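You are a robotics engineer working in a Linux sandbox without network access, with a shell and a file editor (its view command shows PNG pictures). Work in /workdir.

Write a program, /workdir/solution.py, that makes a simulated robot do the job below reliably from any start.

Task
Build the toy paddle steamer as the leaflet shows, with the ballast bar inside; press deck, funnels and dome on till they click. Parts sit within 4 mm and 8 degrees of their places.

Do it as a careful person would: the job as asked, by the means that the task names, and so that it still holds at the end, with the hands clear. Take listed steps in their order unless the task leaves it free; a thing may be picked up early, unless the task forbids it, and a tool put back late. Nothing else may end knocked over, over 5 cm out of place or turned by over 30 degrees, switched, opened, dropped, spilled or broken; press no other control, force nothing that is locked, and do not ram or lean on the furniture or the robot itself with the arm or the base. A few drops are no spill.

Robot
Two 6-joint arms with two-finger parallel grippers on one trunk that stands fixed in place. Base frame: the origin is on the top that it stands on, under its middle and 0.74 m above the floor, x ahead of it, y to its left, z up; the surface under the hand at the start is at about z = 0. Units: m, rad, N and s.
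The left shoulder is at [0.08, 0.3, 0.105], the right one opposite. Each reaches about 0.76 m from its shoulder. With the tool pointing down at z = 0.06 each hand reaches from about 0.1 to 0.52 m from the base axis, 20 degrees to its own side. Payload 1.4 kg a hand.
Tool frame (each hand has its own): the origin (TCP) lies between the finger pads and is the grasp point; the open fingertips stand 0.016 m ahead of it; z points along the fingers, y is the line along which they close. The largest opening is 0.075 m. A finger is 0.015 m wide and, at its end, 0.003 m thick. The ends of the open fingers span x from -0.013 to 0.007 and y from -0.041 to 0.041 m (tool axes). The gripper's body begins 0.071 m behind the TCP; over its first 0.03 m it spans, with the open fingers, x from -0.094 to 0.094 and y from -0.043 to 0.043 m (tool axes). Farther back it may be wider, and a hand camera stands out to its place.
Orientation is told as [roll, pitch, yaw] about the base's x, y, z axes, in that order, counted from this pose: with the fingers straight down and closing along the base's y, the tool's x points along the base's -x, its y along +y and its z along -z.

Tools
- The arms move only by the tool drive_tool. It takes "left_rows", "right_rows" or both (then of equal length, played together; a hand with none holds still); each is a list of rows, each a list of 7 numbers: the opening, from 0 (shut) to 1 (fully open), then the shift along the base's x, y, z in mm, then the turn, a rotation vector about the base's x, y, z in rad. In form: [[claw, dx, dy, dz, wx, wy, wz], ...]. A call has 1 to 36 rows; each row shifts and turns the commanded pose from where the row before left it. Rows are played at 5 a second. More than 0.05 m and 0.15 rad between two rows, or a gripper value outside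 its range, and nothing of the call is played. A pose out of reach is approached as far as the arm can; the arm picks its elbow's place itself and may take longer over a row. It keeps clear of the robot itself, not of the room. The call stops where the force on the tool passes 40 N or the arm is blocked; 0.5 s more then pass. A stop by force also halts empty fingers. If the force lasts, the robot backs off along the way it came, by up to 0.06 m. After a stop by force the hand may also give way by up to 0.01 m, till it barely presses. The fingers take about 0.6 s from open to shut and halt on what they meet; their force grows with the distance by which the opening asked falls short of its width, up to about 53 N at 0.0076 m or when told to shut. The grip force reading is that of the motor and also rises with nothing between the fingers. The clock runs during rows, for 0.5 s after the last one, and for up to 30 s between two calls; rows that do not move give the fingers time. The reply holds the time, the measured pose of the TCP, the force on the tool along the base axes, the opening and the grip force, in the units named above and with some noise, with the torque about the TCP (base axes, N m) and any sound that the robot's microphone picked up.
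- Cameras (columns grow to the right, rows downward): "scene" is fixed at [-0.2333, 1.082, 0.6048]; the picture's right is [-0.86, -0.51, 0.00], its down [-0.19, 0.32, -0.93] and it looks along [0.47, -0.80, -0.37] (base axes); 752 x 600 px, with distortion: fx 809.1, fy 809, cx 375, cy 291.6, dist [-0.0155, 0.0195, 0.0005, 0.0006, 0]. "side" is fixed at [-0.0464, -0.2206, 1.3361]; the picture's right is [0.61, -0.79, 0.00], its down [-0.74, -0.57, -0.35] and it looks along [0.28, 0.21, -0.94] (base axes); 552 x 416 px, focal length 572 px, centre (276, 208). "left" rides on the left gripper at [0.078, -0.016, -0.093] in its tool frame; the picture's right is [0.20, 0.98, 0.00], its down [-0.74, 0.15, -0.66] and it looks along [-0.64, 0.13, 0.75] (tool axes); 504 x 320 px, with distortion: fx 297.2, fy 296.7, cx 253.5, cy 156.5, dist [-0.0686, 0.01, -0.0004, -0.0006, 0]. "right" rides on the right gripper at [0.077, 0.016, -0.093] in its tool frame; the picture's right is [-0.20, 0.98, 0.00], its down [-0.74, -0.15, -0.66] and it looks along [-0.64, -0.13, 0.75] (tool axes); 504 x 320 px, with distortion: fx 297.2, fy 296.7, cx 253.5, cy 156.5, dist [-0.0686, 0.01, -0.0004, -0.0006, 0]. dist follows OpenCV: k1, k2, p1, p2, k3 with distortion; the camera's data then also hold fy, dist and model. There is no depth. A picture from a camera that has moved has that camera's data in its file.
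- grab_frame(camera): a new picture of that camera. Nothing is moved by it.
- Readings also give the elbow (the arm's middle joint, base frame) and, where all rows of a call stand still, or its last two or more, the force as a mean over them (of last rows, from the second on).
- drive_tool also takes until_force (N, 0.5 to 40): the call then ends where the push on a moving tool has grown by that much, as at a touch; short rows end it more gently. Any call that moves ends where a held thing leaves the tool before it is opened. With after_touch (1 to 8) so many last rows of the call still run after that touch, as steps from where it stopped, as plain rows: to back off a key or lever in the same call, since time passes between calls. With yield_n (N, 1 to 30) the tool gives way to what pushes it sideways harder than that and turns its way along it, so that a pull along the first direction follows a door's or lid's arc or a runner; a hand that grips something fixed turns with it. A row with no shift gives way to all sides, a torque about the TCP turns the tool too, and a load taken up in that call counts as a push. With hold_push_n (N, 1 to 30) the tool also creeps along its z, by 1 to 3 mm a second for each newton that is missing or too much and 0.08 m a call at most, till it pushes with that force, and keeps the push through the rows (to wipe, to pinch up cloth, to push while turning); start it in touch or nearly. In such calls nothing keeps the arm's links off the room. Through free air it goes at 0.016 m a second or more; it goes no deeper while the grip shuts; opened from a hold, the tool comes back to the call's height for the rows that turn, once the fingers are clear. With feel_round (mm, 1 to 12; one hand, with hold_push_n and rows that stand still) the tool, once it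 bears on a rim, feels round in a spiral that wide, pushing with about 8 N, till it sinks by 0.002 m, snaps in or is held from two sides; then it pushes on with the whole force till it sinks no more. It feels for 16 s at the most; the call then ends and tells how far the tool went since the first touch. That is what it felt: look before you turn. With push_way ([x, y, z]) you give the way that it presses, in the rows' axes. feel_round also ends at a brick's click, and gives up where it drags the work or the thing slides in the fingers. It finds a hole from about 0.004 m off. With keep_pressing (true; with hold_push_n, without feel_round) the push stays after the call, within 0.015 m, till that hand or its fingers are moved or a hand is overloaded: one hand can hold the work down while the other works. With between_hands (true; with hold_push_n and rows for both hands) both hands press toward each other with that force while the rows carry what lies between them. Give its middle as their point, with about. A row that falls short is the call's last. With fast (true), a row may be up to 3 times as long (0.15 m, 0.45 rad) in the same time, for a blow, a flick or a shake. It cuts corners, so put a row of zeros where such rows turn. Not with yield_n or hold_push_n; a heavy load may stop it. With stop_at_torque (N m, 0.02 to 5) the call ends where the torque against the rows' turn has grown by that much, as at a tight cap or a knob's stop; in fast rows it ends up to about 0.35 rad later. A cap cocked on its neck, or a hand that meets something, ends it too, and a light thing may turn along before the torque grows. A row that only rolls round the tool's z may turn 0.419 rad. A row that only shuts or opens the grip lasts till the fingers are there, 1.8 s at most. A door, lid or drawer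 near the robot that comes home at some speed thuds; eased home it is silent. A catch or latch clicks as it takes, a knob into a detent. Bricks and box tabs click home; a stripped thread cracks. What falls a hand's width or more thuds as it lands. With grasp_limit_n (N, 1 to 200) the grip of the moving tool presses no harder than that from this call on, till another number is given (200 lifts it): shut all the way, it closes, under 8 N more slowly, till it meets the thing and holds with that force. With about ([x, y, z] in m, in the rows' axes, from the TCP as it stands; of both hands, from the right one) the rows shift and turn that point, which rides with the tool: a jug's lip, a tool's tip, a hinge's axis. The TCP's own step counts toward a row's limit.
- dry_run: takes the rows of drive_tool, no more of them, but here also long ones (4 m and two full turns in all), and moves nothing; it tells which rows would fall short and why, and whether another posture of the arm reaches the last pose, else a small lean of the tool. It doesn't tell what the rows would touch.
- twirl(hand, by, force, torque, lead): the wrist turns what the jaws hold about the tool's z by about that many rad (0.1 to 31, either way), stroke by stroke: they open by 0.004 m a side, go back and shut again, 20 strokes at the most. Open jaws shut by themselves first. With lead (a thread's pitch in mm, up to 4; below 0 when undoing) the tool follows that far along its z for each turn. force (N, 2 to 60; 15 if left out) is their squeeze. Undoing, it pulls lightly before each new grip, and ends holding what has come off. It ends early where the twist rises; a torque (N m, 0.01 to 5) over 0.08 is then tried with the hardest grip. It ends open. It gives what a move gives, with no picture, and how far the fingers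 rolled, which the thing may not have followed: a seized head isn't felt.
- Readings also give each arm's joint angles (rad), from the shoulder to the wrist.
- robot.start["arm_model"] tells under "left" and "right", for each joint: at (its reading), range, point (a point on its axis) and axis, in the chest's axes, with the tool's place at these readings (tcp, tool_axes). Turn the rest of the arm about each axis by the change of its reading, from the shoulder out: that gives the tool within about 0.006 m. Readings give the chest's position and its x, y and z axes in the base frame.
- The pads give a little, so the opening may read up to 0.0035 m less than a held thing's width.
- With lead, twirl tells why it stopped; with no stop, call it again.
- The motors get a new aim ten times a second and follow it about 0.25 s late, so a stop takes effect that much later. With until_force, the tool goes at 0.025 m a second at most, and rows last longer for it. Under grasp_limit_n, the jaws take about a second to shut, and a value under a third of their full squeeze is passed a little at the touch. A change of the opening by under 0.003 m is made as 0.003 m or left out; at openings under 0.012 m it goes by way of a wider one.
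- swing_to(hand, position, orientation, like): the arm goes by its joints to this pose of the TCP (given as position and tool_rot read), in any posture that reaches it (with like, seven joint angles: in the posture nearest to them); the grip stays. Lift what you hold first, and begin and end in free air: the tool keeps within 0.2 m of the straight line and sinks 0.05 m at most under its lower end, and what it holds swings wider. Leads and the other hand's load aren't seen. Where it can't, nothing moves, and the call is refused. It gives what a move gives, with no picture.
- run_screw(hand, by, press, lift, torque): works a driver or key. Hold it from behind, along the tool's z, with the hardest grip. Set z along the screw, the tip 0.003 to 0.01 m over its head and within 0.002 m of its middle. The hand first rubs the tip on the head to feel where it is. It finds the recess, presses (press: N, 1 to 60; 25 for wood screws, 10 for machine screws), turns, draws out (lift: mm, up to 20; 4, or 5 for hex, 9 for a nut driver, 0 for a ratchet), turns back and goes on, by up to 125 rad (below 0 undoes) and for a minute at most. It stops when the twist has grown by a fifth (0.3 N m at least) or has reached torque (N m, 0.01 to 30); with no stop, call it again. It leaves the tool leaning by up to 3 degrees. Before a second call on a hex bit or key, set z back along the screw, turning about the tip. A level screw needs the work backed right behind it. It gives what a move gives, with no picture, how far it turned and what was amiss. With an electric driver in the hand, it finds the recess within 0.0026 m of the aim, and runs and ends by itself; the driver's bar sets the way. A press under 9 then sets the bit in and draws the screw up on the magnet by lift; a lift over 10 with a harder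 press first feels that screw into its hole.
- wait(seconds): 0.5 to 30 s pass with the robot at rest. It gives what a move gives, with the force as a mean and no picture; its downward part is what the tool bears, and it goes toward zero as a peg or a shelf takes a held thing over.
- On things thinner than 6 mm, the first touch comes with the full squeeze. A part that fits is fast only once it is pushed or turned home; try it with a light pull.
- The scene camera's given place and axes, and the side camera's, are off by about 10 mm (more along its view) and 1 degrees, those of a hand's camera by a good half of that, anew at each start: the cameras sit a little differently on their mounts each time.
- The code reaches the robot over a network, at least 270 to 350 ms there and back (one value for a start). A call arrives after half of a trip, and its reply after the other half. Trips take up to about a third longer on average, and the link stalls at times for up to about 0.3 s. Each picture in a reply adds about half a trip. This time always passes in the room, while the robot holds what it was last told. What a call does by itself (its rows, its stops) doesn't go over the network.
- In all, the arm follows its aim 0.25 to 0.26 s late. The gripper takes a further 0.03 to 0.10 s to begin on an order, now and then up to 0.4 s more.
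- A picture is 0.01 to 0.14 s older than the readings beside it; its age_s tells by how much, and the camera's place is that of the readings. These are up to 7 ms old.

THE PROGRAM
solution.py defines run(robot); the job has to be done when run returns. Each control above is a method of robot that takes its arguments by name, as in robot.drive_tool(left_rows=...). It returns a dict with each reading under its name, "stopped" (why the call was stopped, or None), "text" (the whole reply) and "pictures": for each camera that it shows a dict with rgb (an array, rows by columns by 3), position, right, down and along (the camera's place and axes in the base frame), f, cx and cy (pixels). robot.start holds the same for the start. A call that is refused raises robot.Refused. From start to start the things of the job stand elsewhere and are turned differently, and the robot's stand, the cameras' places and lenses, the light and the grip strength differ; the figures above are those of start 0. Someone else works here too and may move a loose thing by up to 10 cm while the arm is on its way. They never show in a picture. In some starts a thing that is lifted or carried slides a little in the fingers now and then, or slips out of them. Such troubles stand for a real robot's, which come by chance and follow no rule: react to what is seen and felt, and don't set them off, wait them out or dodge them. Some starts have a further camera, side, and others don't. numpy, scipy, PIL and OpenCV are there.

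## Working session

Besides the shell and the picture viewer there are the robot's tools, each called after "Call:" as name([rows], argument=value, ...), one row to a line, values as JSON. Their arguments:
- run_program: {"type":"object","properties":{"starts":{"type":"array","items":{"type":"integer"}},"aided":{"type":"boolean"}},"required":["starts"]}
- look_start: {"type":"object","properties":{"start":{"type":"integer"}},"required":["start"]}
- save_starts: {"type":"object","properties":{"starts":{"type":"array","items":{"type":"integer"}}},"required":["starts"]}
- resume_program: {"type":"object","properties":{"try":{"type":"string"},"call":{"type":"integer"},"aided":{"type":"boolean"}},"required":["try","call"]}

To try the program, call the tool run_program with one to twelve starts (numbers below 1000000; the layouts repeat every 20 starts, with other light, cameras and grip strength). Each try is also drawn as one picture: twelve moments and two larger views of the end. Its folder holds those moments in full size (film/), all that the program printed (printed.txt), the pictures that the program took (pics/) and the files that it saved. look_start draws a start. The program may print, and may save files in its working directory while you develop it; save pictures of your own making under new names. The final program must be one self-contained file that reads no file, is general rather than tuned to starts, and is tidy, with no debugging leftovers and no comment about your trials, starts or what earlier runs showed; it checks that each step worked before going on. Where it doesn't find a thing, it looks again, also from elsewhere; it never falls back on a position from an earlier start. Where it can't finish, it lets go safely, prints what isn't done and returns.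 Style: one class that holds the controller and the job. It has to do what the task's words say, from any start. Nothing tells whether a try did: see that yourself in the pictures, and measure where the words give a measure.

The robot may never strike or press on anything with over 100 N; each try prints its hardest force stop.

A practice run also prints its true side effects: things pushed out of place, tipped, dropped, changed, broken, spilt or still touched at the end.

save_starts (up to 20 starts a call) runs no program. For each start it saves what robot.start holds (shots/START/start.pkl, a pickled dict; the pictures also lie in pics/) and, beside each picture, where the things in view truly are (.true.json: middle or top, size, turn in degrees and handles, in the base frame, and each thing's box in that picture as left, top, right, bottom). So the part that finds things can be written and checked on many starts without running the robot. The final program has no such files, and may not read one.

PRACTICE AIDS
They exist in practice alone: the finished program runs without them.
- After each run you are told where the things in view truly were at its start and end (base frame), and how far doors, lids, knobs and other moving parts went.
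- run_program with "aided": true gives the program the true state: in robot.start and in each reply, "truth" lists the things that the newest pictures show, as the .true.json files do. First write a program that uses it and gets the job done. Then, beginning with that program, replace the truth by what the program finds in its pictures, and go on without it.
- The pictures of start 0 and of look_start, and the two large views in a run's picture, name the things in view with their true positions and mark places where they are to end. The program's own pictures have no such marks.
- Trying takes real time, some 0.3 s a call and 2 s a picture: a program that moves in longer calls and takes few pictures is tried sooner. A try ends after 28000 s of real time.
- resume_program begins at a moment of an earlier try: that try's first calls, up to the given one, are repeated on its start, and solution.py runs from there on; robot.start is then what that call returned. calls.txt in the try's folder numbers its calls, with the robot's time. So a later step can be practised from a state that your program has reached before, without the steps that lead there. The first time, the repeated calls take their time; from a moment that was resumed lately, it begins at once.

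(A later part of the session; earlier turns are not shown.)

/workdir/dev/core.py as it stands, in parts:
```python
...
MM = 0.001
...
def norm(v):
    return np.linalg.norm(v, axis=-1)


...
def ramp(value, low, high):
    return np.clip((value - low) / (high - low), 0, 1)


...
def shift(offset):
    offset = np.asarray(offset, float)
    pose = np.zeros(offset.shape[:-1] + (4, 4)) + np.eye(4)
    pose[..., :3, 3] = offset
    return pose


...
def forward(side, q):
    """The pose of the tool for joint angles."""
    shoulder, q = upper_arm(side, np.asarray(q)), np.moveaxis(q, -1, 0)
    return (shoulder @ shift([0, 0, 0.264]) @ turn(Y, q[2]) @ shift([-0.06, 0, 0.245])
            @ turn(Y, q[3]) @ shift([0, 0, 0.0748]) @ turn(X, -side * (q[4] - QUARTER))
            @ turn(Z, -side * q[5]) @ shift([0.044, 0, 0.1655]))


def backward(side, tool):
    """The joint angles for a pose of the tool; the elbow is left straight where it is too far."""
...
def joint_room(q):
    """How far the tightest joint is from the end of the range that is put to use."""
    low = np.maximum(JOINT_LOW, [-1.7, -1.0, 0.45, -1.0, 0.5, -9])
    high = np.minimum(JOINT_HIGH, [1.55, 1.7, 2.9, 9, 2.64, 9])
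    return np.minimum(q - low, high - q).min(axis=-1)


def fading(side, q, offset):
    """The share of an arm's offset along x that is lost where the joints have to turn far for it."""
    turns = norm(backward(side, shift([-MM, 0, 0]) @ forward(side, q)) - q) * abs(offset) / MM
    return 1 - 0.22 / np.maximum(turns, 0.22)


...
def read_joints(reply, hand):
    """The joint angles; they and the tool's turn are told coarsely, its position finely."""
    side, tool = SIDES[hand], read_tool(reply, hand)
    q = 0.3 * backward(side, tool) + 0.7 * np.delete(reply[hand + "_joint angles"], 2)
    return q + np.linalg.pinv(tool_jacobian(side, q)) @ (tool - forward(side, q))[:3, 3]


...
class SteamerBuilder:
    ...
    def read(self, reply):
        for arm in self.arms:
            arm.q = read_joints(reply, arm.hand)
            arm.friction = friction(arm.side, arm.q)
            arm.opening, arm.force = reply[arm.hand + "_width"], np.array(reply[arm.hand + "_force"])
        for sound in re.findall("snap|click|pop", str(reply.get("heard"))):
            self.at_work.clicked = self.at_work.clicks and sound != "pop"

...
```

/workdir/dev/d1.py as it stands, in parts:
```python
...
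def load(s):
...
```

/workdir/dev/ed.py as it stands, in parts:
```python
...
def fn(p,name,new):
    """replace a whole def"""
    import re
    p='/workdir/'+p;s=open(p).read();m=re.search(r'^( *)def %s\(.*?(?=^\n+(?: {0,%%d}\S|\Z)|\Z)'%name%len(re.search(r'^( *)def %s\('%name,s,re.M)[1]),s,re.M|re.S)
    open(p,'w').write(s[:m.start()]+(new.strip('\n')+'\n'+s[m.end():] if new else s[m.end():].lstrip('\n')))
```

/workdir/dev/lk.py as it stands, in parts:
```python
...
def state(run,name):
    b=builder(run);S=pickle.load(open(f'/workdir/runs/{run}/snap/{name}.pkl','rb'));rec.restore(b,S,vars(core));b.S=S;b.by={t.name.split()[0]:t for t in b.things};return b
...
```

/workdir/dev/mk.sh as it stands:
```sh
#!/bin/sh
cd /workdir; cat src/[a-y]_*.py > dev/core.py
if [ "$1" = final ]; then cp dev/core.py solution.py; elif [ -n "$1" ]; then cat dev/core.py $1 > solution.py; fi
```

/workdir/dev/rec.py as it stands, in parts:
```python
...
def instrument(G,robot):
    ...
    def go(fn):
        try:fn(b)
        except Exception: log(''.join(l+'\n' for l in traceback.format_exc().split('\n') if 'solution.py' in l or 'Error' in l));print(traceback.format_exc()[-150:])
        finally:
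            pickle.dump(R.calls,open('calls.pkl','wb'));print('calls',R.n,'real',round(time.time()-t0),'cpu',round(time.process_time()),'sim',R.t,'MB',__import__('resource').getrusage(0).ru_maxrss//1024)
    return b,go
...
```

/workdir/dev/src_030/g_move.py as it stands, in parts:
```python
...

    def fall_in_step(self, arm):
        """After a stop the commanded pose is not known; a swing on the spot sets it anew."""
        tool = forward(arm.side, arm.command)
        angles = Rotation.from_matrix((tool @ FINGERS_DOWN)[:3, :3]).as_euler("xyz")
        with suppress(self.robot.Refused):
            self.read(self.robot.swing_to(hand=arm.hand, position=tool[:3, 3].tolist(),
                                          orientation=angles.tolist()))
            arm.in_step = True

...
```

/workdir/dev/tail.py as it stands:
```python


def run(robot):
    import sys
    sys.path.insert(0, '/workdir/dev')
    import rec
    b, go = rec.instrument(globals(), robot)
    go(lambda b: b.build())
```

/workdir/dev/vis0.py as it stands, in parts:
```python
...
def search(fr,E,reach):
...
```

```bash
cd /workdir; cat src/e_filter.py; grep -n "def readings_for" -A22 src/g_move.py;  grep -n "def posture_for" -A14 src/g_move.py; sed -n 118,176p src/a_geo.py
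```

```text
# ---------------------------------------------------------------------------------------------
# The controller and the job
# ---------------------------------------------------------------------------------------------

# Standard deviations in m and rad, for the six numbers of a pose or for the six joints.
JOINT_OFFSET = np.array([15, 15, 20, 70, 30, 40]) * 0.001
JOINT_PLAY = np.array([3, 1.5, 1.5, 3, 3, 3]) * 0.001
BACKLASH = np.array([2.2, 0.8, 0.5, 1, 0.7, 0.5]) * 0.001
FOOT_OFFSET = np.array([40, 15, 15, 10, 18, 1]) * 0.001
CAMERA_OFFSET = np.array([3.5, 3.5, 10, 9, 9, 9]) * 0.001
FINGER_ERROR = np.array([0.25, 0.15, 0.25, 6, 6, 6]) * 0.001
VIEW_ERROR = np.array([2.5, 2.5, 1.5, 6, 6, 6]) * 0.001
LYING_FLAT = np.array([4, 4, 0.2, 3, 3, 120]) * 0.001
LYING_ANYHOW = np.array([4, 4, 4, 220, 220, 120]) * 0.001
NUDGED = np.array([7, 7, 0.1, 1, 1, 100]) * 0.001
SHOVED = np.array([20, 20, 0.1, 0.3, 0.3, 120]) * 0.001
FIRST_VIEW_ERROR = np.array([12, 12, 15, 60, 60, 10]) * 0.001
IN_HAND = np.array([0.8, 0.3, 0.8, 12, 25, 12]) * 0.001
SLID = np.array([4, 0.1, 4, 20, 200, 20]) * 0.001
SWUNG = np.array([3, 3, 4, 40, 40, 400]) * 0.001
TOUCHED = np.array([0.6, 0.6, 0, 0, 0, 4]) * 0.001
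RELEASED = np.array([1.5, 1.5, 2, 40, 40, 40]) * 0.001

GRIP_FORCE = 50         # N
JAW_PLAY = 0.01         # by how much the open fingers are wider than the part
STOP_COST = 4.0         # what the planner charges for putting a part down on the way
HOVER = 0.006           # how far above its place a part is lined up
IN_SIGHT = 0.52         # share of its outline that has to be found for a thing to be recognised
STILL_THERE = 0.42      # the same for a thing that is just where it is expected
STILL_HELD = 0.28       # the same for a part that is felt between the fingers
WELL_SEEN = 80          # points of outline by which the boat has to be found when a part is put on
MOST_TAPS = 14          # how often a part is tapped on its place before it is gripped anew
MOST_REFUSALS = 80      # how many grasps may turn out to be too near the robot's own body
MOST_TRIES = 25         # how often work on one part is taken up before the job is given up


class SteamerBuilder:
    """Keeps track of the arms and the parts, moves the arms and builds the steamer."""

    def __init__(self, robot):
        self.robot, self.troubles = robot, (RuntimeError, ValueError, robot.Refused)
        self.state, self.covariance = np.zeros(0), np.zeros((0, 0))
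        self.arms = [self.new_arm(hand) for hand in SIDES]
        self.board = item("work board", solid((GREY, box(*BOARD_HALF / MM, (0, BOARD_TOP / MM)))))
        self.hull = item("hull", hull_solid())
        self.parts = leaflet_steps()
        self.things = [self.hull, *self.parts, self.board]
        named = {thing.name: thing for thing in self.things}
        for thing in self.things:
            thing.carrier = named.get(thing.carrier)
            thing.slot, thing.parent, thing.local = self.new_slot(np.zeros((6, 6))), None, None
        self.fixtures, self.fences = [], [thinned(trunk_solid().points, 0.008)]
        self.at_work, self.dice = self.parts[0], np.random.default_rng(0)
        self.read(robot.start)
        for arm in self.arms:       # an arm's errors turn its tool, but hardly shift it
            slopes = self.between(None, arm)[1][:3]
            shared = self.covariance @ slopes.T
            self.covariance -= shared @ np.linalg.solve(slopes @ shared + 0.004**2 * np.eye(3), shared.T)

    # -----------------------------------------------------------------------------------------
    # What is known: a tree of frames, each with six numbers in one Kalman filter
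    # -----------------------------------------------------------------------------------------

    def new_slot(self, covariance):
        self.state = np.r_[self.state, np.zeros(6)]
        self.covariance = block_diag(self.covariance, covariance)
        return slice(len(self.state) - 6, len(self.state))

    def new_arm(self, hand):
        def frame(parent, local, covariance):
            return Record(parent=parent, local=local, slot=self.new_slot(covariance))

        side, tool = SIDES[hand], read_tool(self.robot.start, hand)
        arm = frame(None, np.eye(4), spread(shift([0.06, 0.3 * side, 0.105]), FOOT_OFFSET))
        arm.hand, arm.side, arm.command, arm.claw = hand, side, backward(side, tool), 1.0
        arm.offset, arm.play, arm.backlash = [self.new_slot(np.diag(deviations**2))
                                              for deviations in (JOINT_OFFSET, JOINT_PLAY, BACKLASH)]
        mount = inverse(tool) @ read_camera(self.robot.start["pictures"][hand])
        arm.camera = frame(arm, mount, np.diag(CAMERA_OFFSET**2))
        arm.fingers = frame(arm, np.eye(4), np.diag(FINGER_ERROR**2))
        arm.looked_from, arm.grey = arm.command, np.ones(3)
        arm.sticking, arm.in_step = np.zeros((2, 6)), True
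        arm.load, arm.way_out, arm.chances = None, None, 0
        return arm

    def read(self, reply):
        for arm in self.arms:
            arm.q = read_joints(reply, arm.hand)
            arm.friction = friction(arm.side, arm.q)
            arm.opening, arm.force = reply[arm.hand + "_width"], np.array(reply[arm.hand + "_force"])
        for sound in re.findall("snap|click|pop", str(reply.get("heard"))):
            self.at_work.clicked = self.at_work.clicks and sound != "pop"

    def joint_errors(self, arm, state):
        """How far the joints truly are from their readings."""
        pulled = np.clip((arm.command - arm.q) / arm.friction, -1, 1)
        return (state[..., arm.offset] + state[..., arm.play]
                - pulled * (BACKLASH + state[..., arm.backlash]))

    def pose_of(self, frame, state=None):
        """The true pose of a thing, a camera or an arm's tool, as well as it is known."""
        if frame is None:
            return np.eye(4)
        state = self.state if state is None else state
        pose = self.pose_of(frame.parent, state) @ frame.local @ motion(state[..., frame.slot])
        if hasattr(frame, "hand"):
            pose = pose @ forward(frame.side, frame.q + self.joint_errors(frame, state))
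        return pose

    def relative(self, one, other, state=None):
        return inverse(self.pose_of(one, state)) @ self.pose_of(other, state)

    def between(self, one, other):
        """The pose of one frame in another, and how it changes with the filter's state."""
        count = len(self.state)
        states = self.state + 1e-5 * np.eye(count + 1, count, -1)
        poses = self.relative(one, other, states)
        return poses[0], vector_of(inverse(poses[0]) @ poses[1:]).T / 1e-5

    def put(self, thing, parent, pose, deviations, axes=None):
        """Starts afresh with a thing: it is at about this pose, and goes with that parent."""
        thing.parent, thing.local = parent, inverse(self.pose_of(parent)) @ pose
        self.state[thing.slot] = self.covariance[thing.slot] = self.covariance[:, thing.slot] = 0
        self.unsettle(thing, deviations, axes)

    def unsettle(self, thing, deviations, axes=None):
        """Allows for a thing having moved by about so much."""
        self.covariance[thing.slot, thing.slot] += leeway(thing, self.pose_of(thing), deviations, axes)

    def settle(self, part):
        """Takes into account that a part in its seat lies level and at the seat's height."""
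        up = np.outer(part.seat[2, :3], part.seat[2, :3])
        seated = Record(information=block_diag(up / 0.0004**2, (np.eye(3) - up) / 0.005**2))
        shared = self.covariance[:, part.slot]
        self.covariance = self.covariance - learned(shared, shared[part.slot], seated)
        self.state -= self.covariance[:, part.slot] @ seated.information @ self.state[part.slot]

    def known(self):
        return [thing for thing in self.things if thing.local is not None]

    def solids(self, without=None):
        """The shapes and poses of all that is known to stand on the board or the table."""
        left_out = [self.board.name, *getattr(without, "members", [])]
        return ([(thing.shape, self.pose_of(thing)) for thing in self.known() if thing.name not in left_out]
                + [(shape, self.pose_of(self.board) @ pose) for shape, pose in self.fixtures])

    def scene(self, view, without=None):
        """The solids in a view with their poses in the camera's frame."""
        solids = [(shape, inverse(view.camera) @ pose) for shape, pose in self.solids(without)]
        return solids if without is view.arm.fingers else solids + [view.fingers]

    def track(self, view, thing, moved=None, axes=None):
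        """Matches a thing in the newest view and learns from it; tells whether it is there.

        Gives None if too little of it can be seen.  If it is not where it should be, it is
        looked for as far off as `moved` allows; the less of it shows, the better it has to fit there.
        """
        camera = view.arm.camera
        expected, slopes = self.between(camera, thing)
        others, noise = self.scene(view, thing), match_error(thing, expected)
        doubt = slopes @ self.covariance @ slopes.T + noise
        fit = match(view, thing.shape, expected, doubt, others)
        if fit is None:
            return None
        if moved is not None and merit(fit) < 0.7:
            wider = doubt + leeway(thing, self.pose_of(thing), moved, axes)
            other = match(view, thing.shape, expected, wider, others)
            if other and merit(other) > max(merit(fit) + 0.1 + 180 * thing.shape.radius / other.length, IN_SIGHT):
                self.unsettle(thing, moved, axes)
                fit = other
        thing.fit = fit
        if merit(fit) < (STILL_HELD if thing is view.arm.load else STILL_THERE):
            return False
        before = self.state.copy()
        for _ in range(2):
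            expected, slopes = self.between(camera, thing)
            shared = self.covariance @ slopes.T
            doubt = slopes @ shared + noise
            change = vector_of(inverse(expected) @ fit.pose) + slopes @ (self.state - before)
            self.state = before + shared @ np.linalg.solve(doubt, change)
        self.covariance -= learned(shared, doubt, fit)
        view.camera = self.pose_of(camera)
        return True

    def new_view(self, arm, picture):
        """Makes a picture ready for matching; the joints' play has changed on the way here."""
        kept = 0.95 * np.exp(-norm(arm.q - arm.looked_from) / 0.6)
        arm.looked_from = arm.q
        self.state[arm.play] *= kept
        self.covariance[arm.play] *= kept
        self.covariance[:, arm.play] *= kept
        offset = self.state[arm.slot][:3]
        unsure = (0.12 + fading(arm.side, arm.q, offset[0])) * offset * -np.sign(offset[0])
        sway = backward(arm.side, shift(unsure) @ forward(arm.side, arm.q)) - arm.q
        self.covariance[arm.play, arm.play] += (1 - kept**2) * (np.diag(JOINT_PLAY**2) + np.outer(sway, sway))
        arm.fingers.shape = finger_solid(round(arm.opening, 4))
        view = prepare(picture, arm.grey)
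        view.arm, view.camera = arm, self.pose_of(arm.camera)
        view.error = VIEW_ERROR * max(view.camera[2, 3], 0.15) / 0.25
        view.fingers = arm.fingers.shape, inverse(view.camera) @ self.pose_of(arm)
        return view

9:    def readings_for(self, arm, tool):
10-        """What the joints read when the tool truly is at that pose, in their range or not."""
11-        foot = motion(self.state[arm.slot])
12-        return backward(arm.side, inverse(foot) @ tool) - self.joint_errors(arm, self.state)
13-
14-    def posture_for(self, arm, tool):
15-        return posture(arm.side, forward(arm.side, self.readings_for(arm, tool)))
16-
17-    def drive(self, arm, commands, pace=1.0, rest=1, **options):
18-        """Plays the rows that lead the arm's command through the given joint angles."""
19-        path = [arm.command]
20-        for goal in np.clip(commands, JOINT_LOW, JOINT_HIGH):
21-            steps = 6 * steps_between(forward(arm.side, np.linspace(path[-1], goal, 7)))
22-            count = max(norm(steps[:, :3]).max() / 0.045, norm(steps[:, 3:]).max() / 0.14) / pace
23-            path += list(np.linspace(path[-1], goal, int(count) + 2)[1:])
24-        rows = rows_for(arm.side, path + path[-1:] * rest, arm.claw)
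25-        for first in range(0, len(rows), 36):
26-            reply = self.robot.drive_tool(**{arm.hand + "_rows": rows[first:first + 36]}, **options)
27-            self.read(reply)
28-            if reply["stopped"] or "out of reach" in reply["text"]:
29-                for each in self.arms:
30-                    each.command, each.in_step = each.q, False
31-                raise RuntimeError(f"the {arm.hand} arm stopped: {reply['stopped'] or 'out of reach'}")
14:    def posture_for(self, arm, tool):
15-        return posture(arm.side, forward(arm.side, self.readings_for(arm, tool)))
16-
17-    def drive(self, arm, commands, pace=1.0, rest=1, **options):
18-        """Plays the rows that lead the arm's command through the given joint angles."""
19-        path = [arm.command]
20-        for goal in np.clip(commands, JOINT_LOW, JOINT_HIGH):
21-            steps = 6 * steps_between(forward(arm.side, np.linspace(path[-1], goal, 7)))
22-            count = max(norm(steps[:, :3]).max() / 0.045, norm(steps[:, 3:]).max() / 0.14) / pace
23-            path += list(np.linspace(path[-1], goal, int(count) + 2)[1:])
24-        rows = rows_for(arm.side, path + path[-1:] * rest, arm.claw)
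25-        for first in range(0, len(rows), 36):
26-            reply = self.robot.drive_tool(**{arm.hand + "_rows": rows[first:first + 36]}, **options)
27-            self.read(reply)
28-            if reply["stopped"] or "out of reach" in reply["text"]:
OVERSHOOT = np.array([12, 0, 25, -20, 0, 0]) * 0.001          # how far a command may lie beyond its goal
SHOULDER, WIGGLE = np.eye(6)[1], 0.025 * np.eye(6)[5]
JOINT_SETS = [3, 4, 5], [1, 3, 4, 5], [0, 1, 3, 4, 5], [0, 1, 2, 3, 4, 5]     # the deftest first
PARKED = np.array([-0.6, -0.2, 1.5, 1.35, 1.57, 0.0])
LOOKOUTS = np.array([[-0.13, -0.13, 1.63, 1.48, 2.2, -1.85], [0.92, -0.34, 1.89, 1.43, 2.42, -1.81],
                     [0.14, -0.42, 1.94, 1.15, 0.84, 1.73], [-0.39, -0.37, 1.84, 1.3, 0.93, 1.95],
                     [-0.66, -0.09, 1.57, 1.39, 0.93, 1.77]])
FULL_OPENING = 0.075
FINGERS_DOWN = turn(Y, HALF)
PAD = np.array([-0.5, 0, 7.5]) * MM                       # the middle of the pads in the tool frame
TIP = np.array([-0.5, 0, 14.3]) * MM


def upper_arm(side, q):
    """The frame in the shoulder whose z axis runs along the upper arm."""
    return (shift([0.06, 0.3 * side, 0.105]) @ turn(Z, -side * q[..., 0]) @ shift([0.02, 0, 0])
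            @ turn(Y, q[..., 1]))


def forward(side, q):
    """The pose of the tool for joint angles."""
    shoulder, q = upper_arm(side, np.asarray(q)), np.moveaxis(q, -1, 0)
    return (shoulder @ shift([0, 0, 0.264]) @ turn(Y, q[2]) @ shift([-0.06, 0, 0.245])
            @ turn(Y, q[3]) @ shift([0, 0, 0.0748]) @ turn(X, -side * (q[4] - QUARTER))
            @ turn(Z, -side * q[5]) @ shift([0.044, 0, 0.1655]))


def backward(side, tool):
    """The joint angles for a pose of the tool; the elbow is left straight where it is too far."""
    wrist = point_of(tool, [-0.044, 0, -0.1655]) - [0.06, 0.3 * side, 0.105]
    heading = np.arctan2(wrist[..., 1], wrist[..., 0])
    hand = turn(Z, -heading) @ tool
    pitch = np.arctan2(hand[..., 0, 2], hand[..., 2, 2]) % (2 * np.pi)
    lean = -np.arcsin(np.clip(hand[..., 1, 2], -1, 1))
    roll = np.arctan2(hand[..., 1, 0], hand[..., 1, 1])
    out = norm(wrist[..., :2]) - 0.02 - 0.0748 * np.sin(pitch)
    up = wrist[..., 2] - 0.0748 * np.cos(pitch)
    upper, fore = 0.264, np.hypot(0.245, 0.06)
    bend = np.arccos(np.clip((out**2 + up**2 - upper**2 - fore**2) / (2 * upper * fore), -1, 1))
    shoulder = np.arctan2(out, up) - np.arctan2(fore * np.sin(bend), upper + fore * np.cos(bend))
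    elbow = bend + np.arctan2(0.06, 0.245)
    return np.stack([-side * heading, shoulder, elbow, pitch - shoulder - elbow,
                     QUARTER - side * lean, -side * roll], axis=-1)


def joint_room(q):
    """How far the tightest joint is from the end of the range that is put to use."""
    low = np.maximum(JOINT_LOW, [-1.7, -1.0, 0.45, -1.0, 0.5, -9])
    high = np.minimum(JOINT_HIGH, [1.55, 1.7, 2.9, 9, 2.64, 9])
    return np.minimum(q - low, high - q).min(axis=-1)


def fading(side, q, offset):
    """The share of an arm's offset along x that is lost where the joints have to turn far for it."""
    turns = norm(backward(side, shift([-MM, 0, 0]) @ forward(side, q)) - q) * abs(offset) / MM
    return 1 - 0.22 / np.maximum(turns, 0.22)


def body_room(side, q, opening):
```

```bash
cd /workdir/dev; export OMP_NUM_THREADS=1; sed -n 31,75p ../src/g_move.py; cat > fd.py <<'E'
from lk import *
import re,glob
np.set_printoptions(precision=3,suppress=True,linewidth=170)
for f in sorted(glob.glob('../runs/0[23][09]_*/log.txt')):
    run=f.split('/')[2]
    if run[:3] not in('029','030'):continue
    txt=open(f).read();C={c[0]:c for c in pickle.load(open(f.replace('log.txt','calls.pkl'),'rb'))}
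    for m in re.finditer(r'plan ([a-z ]+) #(\d+)(?:x(\d+))? (\w+) cost ([\d.]+) w\d+ tilt \d+ stop None',txt):
        n=int(m[2])-int(m[3] or 1);hand=m[4]
        s=re.search(r'sink %s [\d.]+ #(\d+)'%hand,txt[m.end():]);e=re.search(r'> let_go \w+ #(\d+)',txt[m.end():]);en=re.search(r'> (?:enter|edge_in) .*#(\d+)',txt[m.end():])
        if not s:continue
        q=np.delete(C[int(s[1])][3][hand+'_joint angles'],2)
        if q[2]>1.0:continue
        b=state(run,'plan_%d'%n);arm=[a for a in b.arms if a.hand==hand][0];off=b.state[arm.slot][0]
        turns=norm(backward(arm.side, shift([-MM, 0, 0]) @ forward(arm.side, q)) - q) * abs(off) / MM
        print(run[-3:],m[1],hand,m[5],'q2 %.2f off %.0f turns %.2f calls %d'%(q[2],off*1000,turns,int(e[1])-int(en[1])),'step' if 'fall_in_step' in txt[m.end():m.end()+e.end()] else '')
E
python fd.py
```

```text
                raise RuntimeError(f"the {arm.hand} arm stopped: {reply['stopped'] or 'out of reach'}")
        arm.command = path[-1]

    def fall_in_step(self, arm):
        """After a stop the commanded pose is not known; a swing on the spot sets it anew."""
        tool = forward(arm.side, arm.command)
        angles = Rotation.from_matrix((tool @ FINGERS_DOWN)[:3, :3]).as_euler("xyz")
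        with suppress(self.robot.Refused):
            self.read(self.robot.swing_to(hand=arm.hand, position=tool[:3, 3].tolist(),
                                          orientation=angles.tolist()))
            arm.in_step = True

    def reaches(self, arm, tools, opening):
        """Asks the robot whether the arm gets to these poses, one after the other, clear of its body."""
        self.make_room_for(arm)
        first, *others = [self.posture_for(arm, tool) for tool in tools]
        up, onward = self.route(arm, first)
        if self.own_room(arm, self.tool_at(arm, np.array(onward + others)), opening).min() < -0.002:
            return False
        way = subdivided([arm.q, *up, *onward], 0.3)[-33:]
        path = [arm.command, *way[1:], *np.add([first, *others], OVERSHOOT)]
        rows = rows_for(arm.side, path, opening / FULL_OPENING)
        return "fall short" not in self.robot.dry_run(**{arm.hand + "_rows": rows})["text"]

    def lead(self, arm, q, ways):
        """How far joints are to be commanded ahead to turn those ways (1 or -1); with 0 they are slack."""
        weight = SAG + (arm.load.weight if arm.load else 0)
        return ways * (friction(arm.side, q) + np.where(ways > 0, *arm.sticking)) - push_lead(arm.side, q, weight)

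    def slack(self, arm):
        """The command under which no joint is pulled either way."""
        return arm.q + self.lead(arm, arm.q, 0)

    def follow(self, arm, postures, **options):
        """Moves through postures, commanding each joint ahead by as much as friction holds it back."""
        at, ways, commands = arm.q, np.clip((arm.command - self.slack(arm)) / arm.friction, -1, 1), []
        for q in postures:
            moving = np.abs(q - at) > 0.0006
            ways, at = np.where(moving, np.sign(q - at), ways), np.where(moving, q, at)
            commands.append(at + self.lead(arm, at, ways))
        self.drive(arm, commands, **options)

    def glide(self, arm, tool, stride=0.006, bias=(0, 0, 0)):
        """Moves the tool to a pose in a straight line; all the while it is drawn aside by `bias`."""
        poses = shift(bias) @ straight(self.pose_of(arm), tool, stride)
124 lifebuoy right 3.51 q2 0.77 off -3 turns 0.01 calls 49 
124 wheelhouse right 1.21 q2 0.82 off -3 turns 0.03 calls 27 
127 lifebuoy right 2.41 q2 0.75 off -3 turns 0.03 calls 27 
127 roof right 1.23 q2 0.86 off -3 turns 0.02 calls 29 
127 wheelhouse right 1.98 q2 0.94 off -3 turns 0.03 calls 13 
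129 lifebuoy right 2.35 q2 0.87 off 12 turns 0.06 calls 22 
129 roof right 0.73 q2 0.90 off 12 turns 0.10 calls 23 
130 roof right 1.98 q2 0.67 off 27 turns 0.30 calls 84 step
130 wheelhouse right 1.24 q2 0.75 off 26 turns 0.23 calls 57 step
130 dome right 1.39 q2 0.75 off 25 turns 0.23 calls 112 step
132 lifebuoy right 4.09 q2 0.95 off -22 turns 0.10 calls 10 
132 roof right 1.23 q2 0.98 off -23 turns 0.16 calls 22 
133 lifebuoy right 3.42 q2 0.59 off 12 turns 0.09 calls 28 
133 roof right 1.27 q2 0.81 off 9 turns 0.08 calls 29 
141 wheelhouse right 1.25 q2 0.92 off -7 turns 0.05 calls 29 
141 dome right 0.93 q2 0.82 off -7 turns 0.06 calls 26 
150 roof right 2.24 q2 0.83 off 24 turns 0.22 calls 89 step
150 wheelhouse right 1.28 q2 0.53 off 23 turns 0.41 calls 110 step
153 lifebuoy right 3.70 q2 0.79 off 12 turns 0.12 calls 43 
153 roof right 1.27 q2 0.95 off 9 turns 0.08 calls 23 
154 lifebuoy right 2.42 q2 0.92 off 18 turns 0.09 calls 16 
154 roof right 0.55 q2 0.94 off 17 turns 0.14 calls 32 step
155 ballast bar left 2.01 q2 0.96 off -5 turns 0.04 calls 16 
155 cabin left 1.49 q2 0.84 off -5 turns 0.05 calls 17 
156 roof right 2.25 q2 0.98 off 8 turns 0.06 calls 29 step
156 rear funnel right 2.42 q2 1.00 off 7 turns 0.03 calls 14 
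156 dome right 2.94 q2 0.98 off 7 turns 0.07 calls 13 
158 lifebuoy right 2.28 q2 0.75 off 22 turns 0.15 calls 22 
158 roof right 0.48 q2 0.95 off 22 turns 0.18 calls 33 step
158 dome right 1.44 q2 0.99 off 22 turns 0.17 calls 18 
```

```bash
cd /workdir/dev; export OMP_NUM_THREADS=1; python - <<'E'
from ed import *
fn('src/h_plan.py','strain','''
    def strain(self, arm, q):
        """A cost for postures near the end of a joint's range or of the arm's reach.

        The reach that an arm gains by a forward offset is not relied on.
        """
        room, offset = joint_room(q), self.state[arm.slot][0]
        cost, able = np.interp(room, [0.03, 0.08, 0.15, 0.25], [3, 1, 0.3, 0], left=np.inf), room >= 0.03
        cost[able] += (6 * ramp(q[able, 2] - 0.36 * ramp(offset, 0.01, 0.025), 0.75, 0.4)
                       + 6 * ramp(abs(offset) * fading(arm.side, q[able], offset), 0.003, 0.012))
        return cost
''')
E
sh mk.sh; python pl.py 030_start150 029_start130 030_start158 030_start154 030_start153 030_start146 2>&1 | cut -c1-150
```

```text
50 lifebuoy right cost 10.40 w33 tilt 9 True -> right cost 12.91 w33 tilt 9 True own 15 asked 1 1.1s
50 roof right cost 2.24 w52 tilt 30 False -> left cost 2.97 w52 tilt 30 False own 170 asked 1 0.3s
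50 wheelhouse right cost 1.28 w32 tilt 20 False -> right cost 2.23 w32 tilt 30 False own 79 asked 1 0.1s
  total 12
30 roof right cost 1.98 w52 tilt 21 False -> right cost 3.06 w52 tilt 31 False own 171 asked 1 0.3s
30 front funnel right cost 3.46 w22 tilt 18 False -> right cost 5.76 w22 tilt 25 False own 176 asked 1 2.0s
30 wheelhouse right cost 1.24 w32 tilt 20 False -> right cost 2.25 w32 tilt 30 False own 80 asked 1 0.1s
30 dome right cost 1.39 w38 tilt 3 False -> right cost 1.72 w38 tilt 13 False own 162 asked 1 0.5s
  total 12
58 lifebuoy right cost 2.28 w33 tilt 10 False -> right cost 3.00 w33 tilt 20 False own 157 asked 1 0.9s
58 roof right cost 0.48 w52 tilt 10 False -> right cost 1.12 w52 tilt 10 False own 164 asked 1 0.3s
  total 12
54 ballast bar left cost 10.19 w20 tilt 32 True -> left cost 3.37 w20 tilt 23 False own 4 asked 1 0.4s
54 lifebuoy right cost 2.42 w33 tilt 17 False -> right cost 2.72 w33 tilt 17 False own 29 asked 1 0.8s
  total 8
  total 12
46 deck left cost 0.52 w8 tilt 20 False -> left cost 1.53 w8 tilt 10 False own 129 asked 1 0.8s
  total 15
```

```bash
cd /workdir/dev; export OMP_NUM_THREADS=1; cat > tidy.py <<'E'
import ast,re,collections
src=open('/workdir/dev/core.py').read();T=ast.parse(src)
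words=collections.Counter(re.findall(r'[A-Za-z_]\w*',src))
for n in ast.walk(T):
    if isinstance(n,(ast.FunctionDef,ast.ClassDef)):
        uses=sum(1 for m in ast.walk(T) if (isinstance(m,ast.Name) and m.id==n.name) or (isinstance(m,ast.Attribute) and m.attr==n.name))
        if not uses:print('unused def',n.name)
    if isinstance(n,ast.FunctionDef):
        st={m.id for m in ast.walk(n) if isinstance(m,ast.Name) and isinstance(m.ctx,ast.Store)}|{a.arg for a in n.args.args}
        ld={m.id for m in ast.walk(n) if isinstance(m,ast.Name) and isinstance(m.ctx,ast.Load)}
        for v in st-ld-{'_','self'}:print('unused local',n.name,v)
ld={m.id for m in ast.walk(T) if isinstance(m,ast.Name) and isinstance(m.ctx,ast.Load)}
for n in T.body:
    if isinstance(n,ast.Assign):
        for m in ast.walk(n):
            if isinstance(m,ast.Name) and isinstance(m.ctx,ast.Store) and m.id not in ld:print('unused global',m.id)
    if isinstance(n,(ast.Import,ast.ImportFrom)):
        for a in n.names:
            if (a.asname or a.name) not in ld:print('unused import',a.name)
sa={m.attr for m in ast.walk(T) if isinstance(m,ast.Attribute) and isinstance(m.ctx,ast.Store)};la={m.attr for m in ast.walk(T) if isinstance(m,ast.Attribute) and isinstance(m.ctx,ast.Load)}
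print('attrs never read',sa-la)
import builtins
defd={m.id for m in ast.walk(T) if isinstance(m,ast.Name) and isinstance(m.ctx,ast.Store)}|{a.arg for a in ast.walk(T) if isinstance(a,ast.arg)}|{n.name for n in ast.walk(T) if isinstance(n,(ast.FunctionDef,ast.ClassDef,ast.ExceptHandler))}|{a.asname or a.name for a in ast.walk(T) if isinstance(a,ast.alias)}|set(dir(builtins))
print('undefined',ld-defd)
L=src.split('\n');print(len(L),'lines; longest',max(map(len,L)),'; >115:',sum(len(l)>115 for l in L))
print([n.name for n in T.body if isinstance(n,ast.ClassDef)]);print([l.strip() for l in L if 'print(' in l or 'open(' in l])
E
python tidy.py; sed -n 1,50p core.py; grep -n "#" core.py | grep -v -e "# ---" | cut -c1-170
```

```text
unused def run
unused def __init__
attrs never read {'members'}
undefined set()
2287 lines; longest 116 ; >115: 1
['SteamerBuilder']
['print(f"Mishap: {trouble}")', 'print(f"Giving up: {trouble}")', 'print("Not on, or not heard to click: " + ", ".join(left) if left else "The steamer is built.")']
"""Builds the toy paddle steamer with two arms and their hand cameras.

Every part is known by a small solid model.  The models are matched to the pictures of the
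hand cameras, and one Kalman filter holds both the poses of the parts and the errors of the
arms' readings.  For each part a planner picks the hand and the grasp, with a stop on the work
board if the part has to be turned over or round.  The part is lined up over its place by sight,
lowered into it, pressed if it has to click, and looked at again before the next one is taken.
"""
import re
from contextlib import suppress
from functools import lru_cache
from itertools import product
from types import SimpleNamespace as Record

import cv2
import numpy as np
from scipy.linalg import block_diag
from scipy.spatial import ConvexHull, cKDTree
from scipy.spatial.transform import Rotation

X, Y, Z = 0, 1, 2
MM = 0.001
HALF, QUARTER = np.pi, np.pi / 2
DOWN = np.array([0, 0, -1.0])


# ---------------------------------------------------------------------------------------------
# Rigid motions: 4 x 4 matrices, singly or in stacks
# ---------------------------------------------------------------------------------------------

def norm(v):
    return np.linalg.norm(v, axis=-1)


def unit(v):
    return v / (norm(v)[..., None] + 1e-12)


def ramp(value, low, high):
    return np.clip((value - low) / (high - low), 0, 1)


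def turn(axis, angle):
    angle = np.asarray(angle, float)
    pose = np.zeros(angle.shape + (4, 4)) + np.eye(4)
    i, j = (axis + 1) % 3, (axis + 2) % 3
    pose[..., i, i] = pose[..., j, j] = np.cos(angle)
    pose[..., j, i] = np.sin(angle)
    pose[..., i, j] = -np.sin(angle)
    return pose
28:# Rigid motions: 4 x 4 matrices, singly or in stacks
107:# The arms
113:STIFFNESS = np.array([80, 80, 80, 10, 10, 10.0])              # N m / rad
114:FRICTION = np.array([7.5, 1, 16.5, 13.3, 11.6, 13]) * 0.001   # rad by which a joint trails its command
115:DRAG = np.array([0, 4.6, 0.3, 0.3, 0.6, 0])                   # friction from the arm's weight, as N on the tool
116:SAG = np.array([0, 0.85, 0.55, 0.1, 0.1, 0])                  # weight that is not made up for, as N on the tool
117:PULSE_GAIN = np.array([1.6, 0.9, 0.9, 1.75, 1.75, 1.75])      # a short pull for each rad that it is to turn
118:OVERSHOOT = np.array([12, 0, 25, -20, 0, 0]) * 0.001          # how far a command may lie beyond its goal
120:JOINT_SETS = [3, 4, 5], [1, 3, 4, 5], [0, 1, 3, 4, 5], [0, 1, 2, 3, 4, 5]     # the deftest first
127:PAD = np.array([-0.5, 0, 7.5]) * MM                       # the middle of the pads in the tool frame
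247:    poses[:, :3, 3] = poses[:, :3, 3].round(4)      # the robot counts in tenths of a millimetre
308:# Solid models: unions of convex pieces, measured in mm
311:# A piece that is painted BULK takes up room and hides other things, but its edges are not used.
312:# STEEL is grey where it faces up; its sides mirror whatever is near.
427:# The kit: what each part looks like, how it may lie, where it is gripped and where it belongs
436:LEDGES = BOARD_TOP + np.array([9, 39, 73]) * MM     # about the heights of the boat's floor, deck and roof
607:# Seeing: solid models are matched to the edges and colours of a picture
610:DIRECTIONS = 8          # edges are sorted into so many directions
611:FAINT = 3.0             # grey levels per pixel at which an edge counts half
612:UNSEEN = 0.3            # what a point scores where it is hidden or outside the picture
613:SWELLING = 0.4          # pixels by which an outline may seem too wide or too narrow
614:FEWEST_POINTS = 12      # an outline with fewer points is not matched
615:MODEL_ERROR = np.array([0.15, 0.15, 0.15, 1.5, 1.5, 1.5]) * 0.001     # of a matched pose, in m and rad
616:GLINT_ERROR = np.array([0.3, 0.3, 2, 30, 30, 10]) * 0.001             # more of it for steel, z away from the eye
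637:    maps[BLUE] = tint(272, 65, 0.22, 0.45)      # it turns purple where it mirrors the hull
1034:# The controller and the job
1037:# Standard deviations in m and rad, for the six numbers of a pose or for the six joints.
1056:GRIP_FORCE = 50         # N
1057:JAW_PLAY = 0.01         # by how much the open fingers are wider than the part
1058:STOP_COST = 4.0         # what the planner charges for putting a part down on the way
1059:HOVER = 0.006           # how far above its place a part is lined up
1060:IN_SIGHT = 0.52         # share of its outline that has to be found for a thing to be recognised
1061:STILL_THERE = 0.42      # the same for a thing that is just where it is expected
1062:STILL_HELD = 0.28       # the same for a part that is felt between the fingers
1063:WELL_SEEN = 80          # points of outline by which the boat has to be found when a part is put on
1064:MOST_TAPS = 14          # how often a part is tapped on its place before it is gripped anew
1065:MOST_REFUSALS = 80      # how many grasps may turn out to be too near the robot's own body
1066:MOST_TRIES = 25         # how often work on one part is taken up before the job is given up
1087:        for arm in self.arms:       # an arm's errors turn its tool, but hardly shift it
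1093:    # What is known: a tree of frames, each with six numbers in one Kalman filter
1236:    # Finding things
1345:    # Looking
1543:    # Moving the arms
1754:    # Choosing the hand, the grasp and, if need be, a stop on the way
1875:    # Handling a part
2129:    # The job
2243:            self.locate(self.at_work)       # first of all, as it may hide parts of the boat
```

```bash
cd /workdir/dev; sh mk.sh dev/tail.py; rm -rf src_031; cp -r ../src src_031
```

```text
(no output)
```

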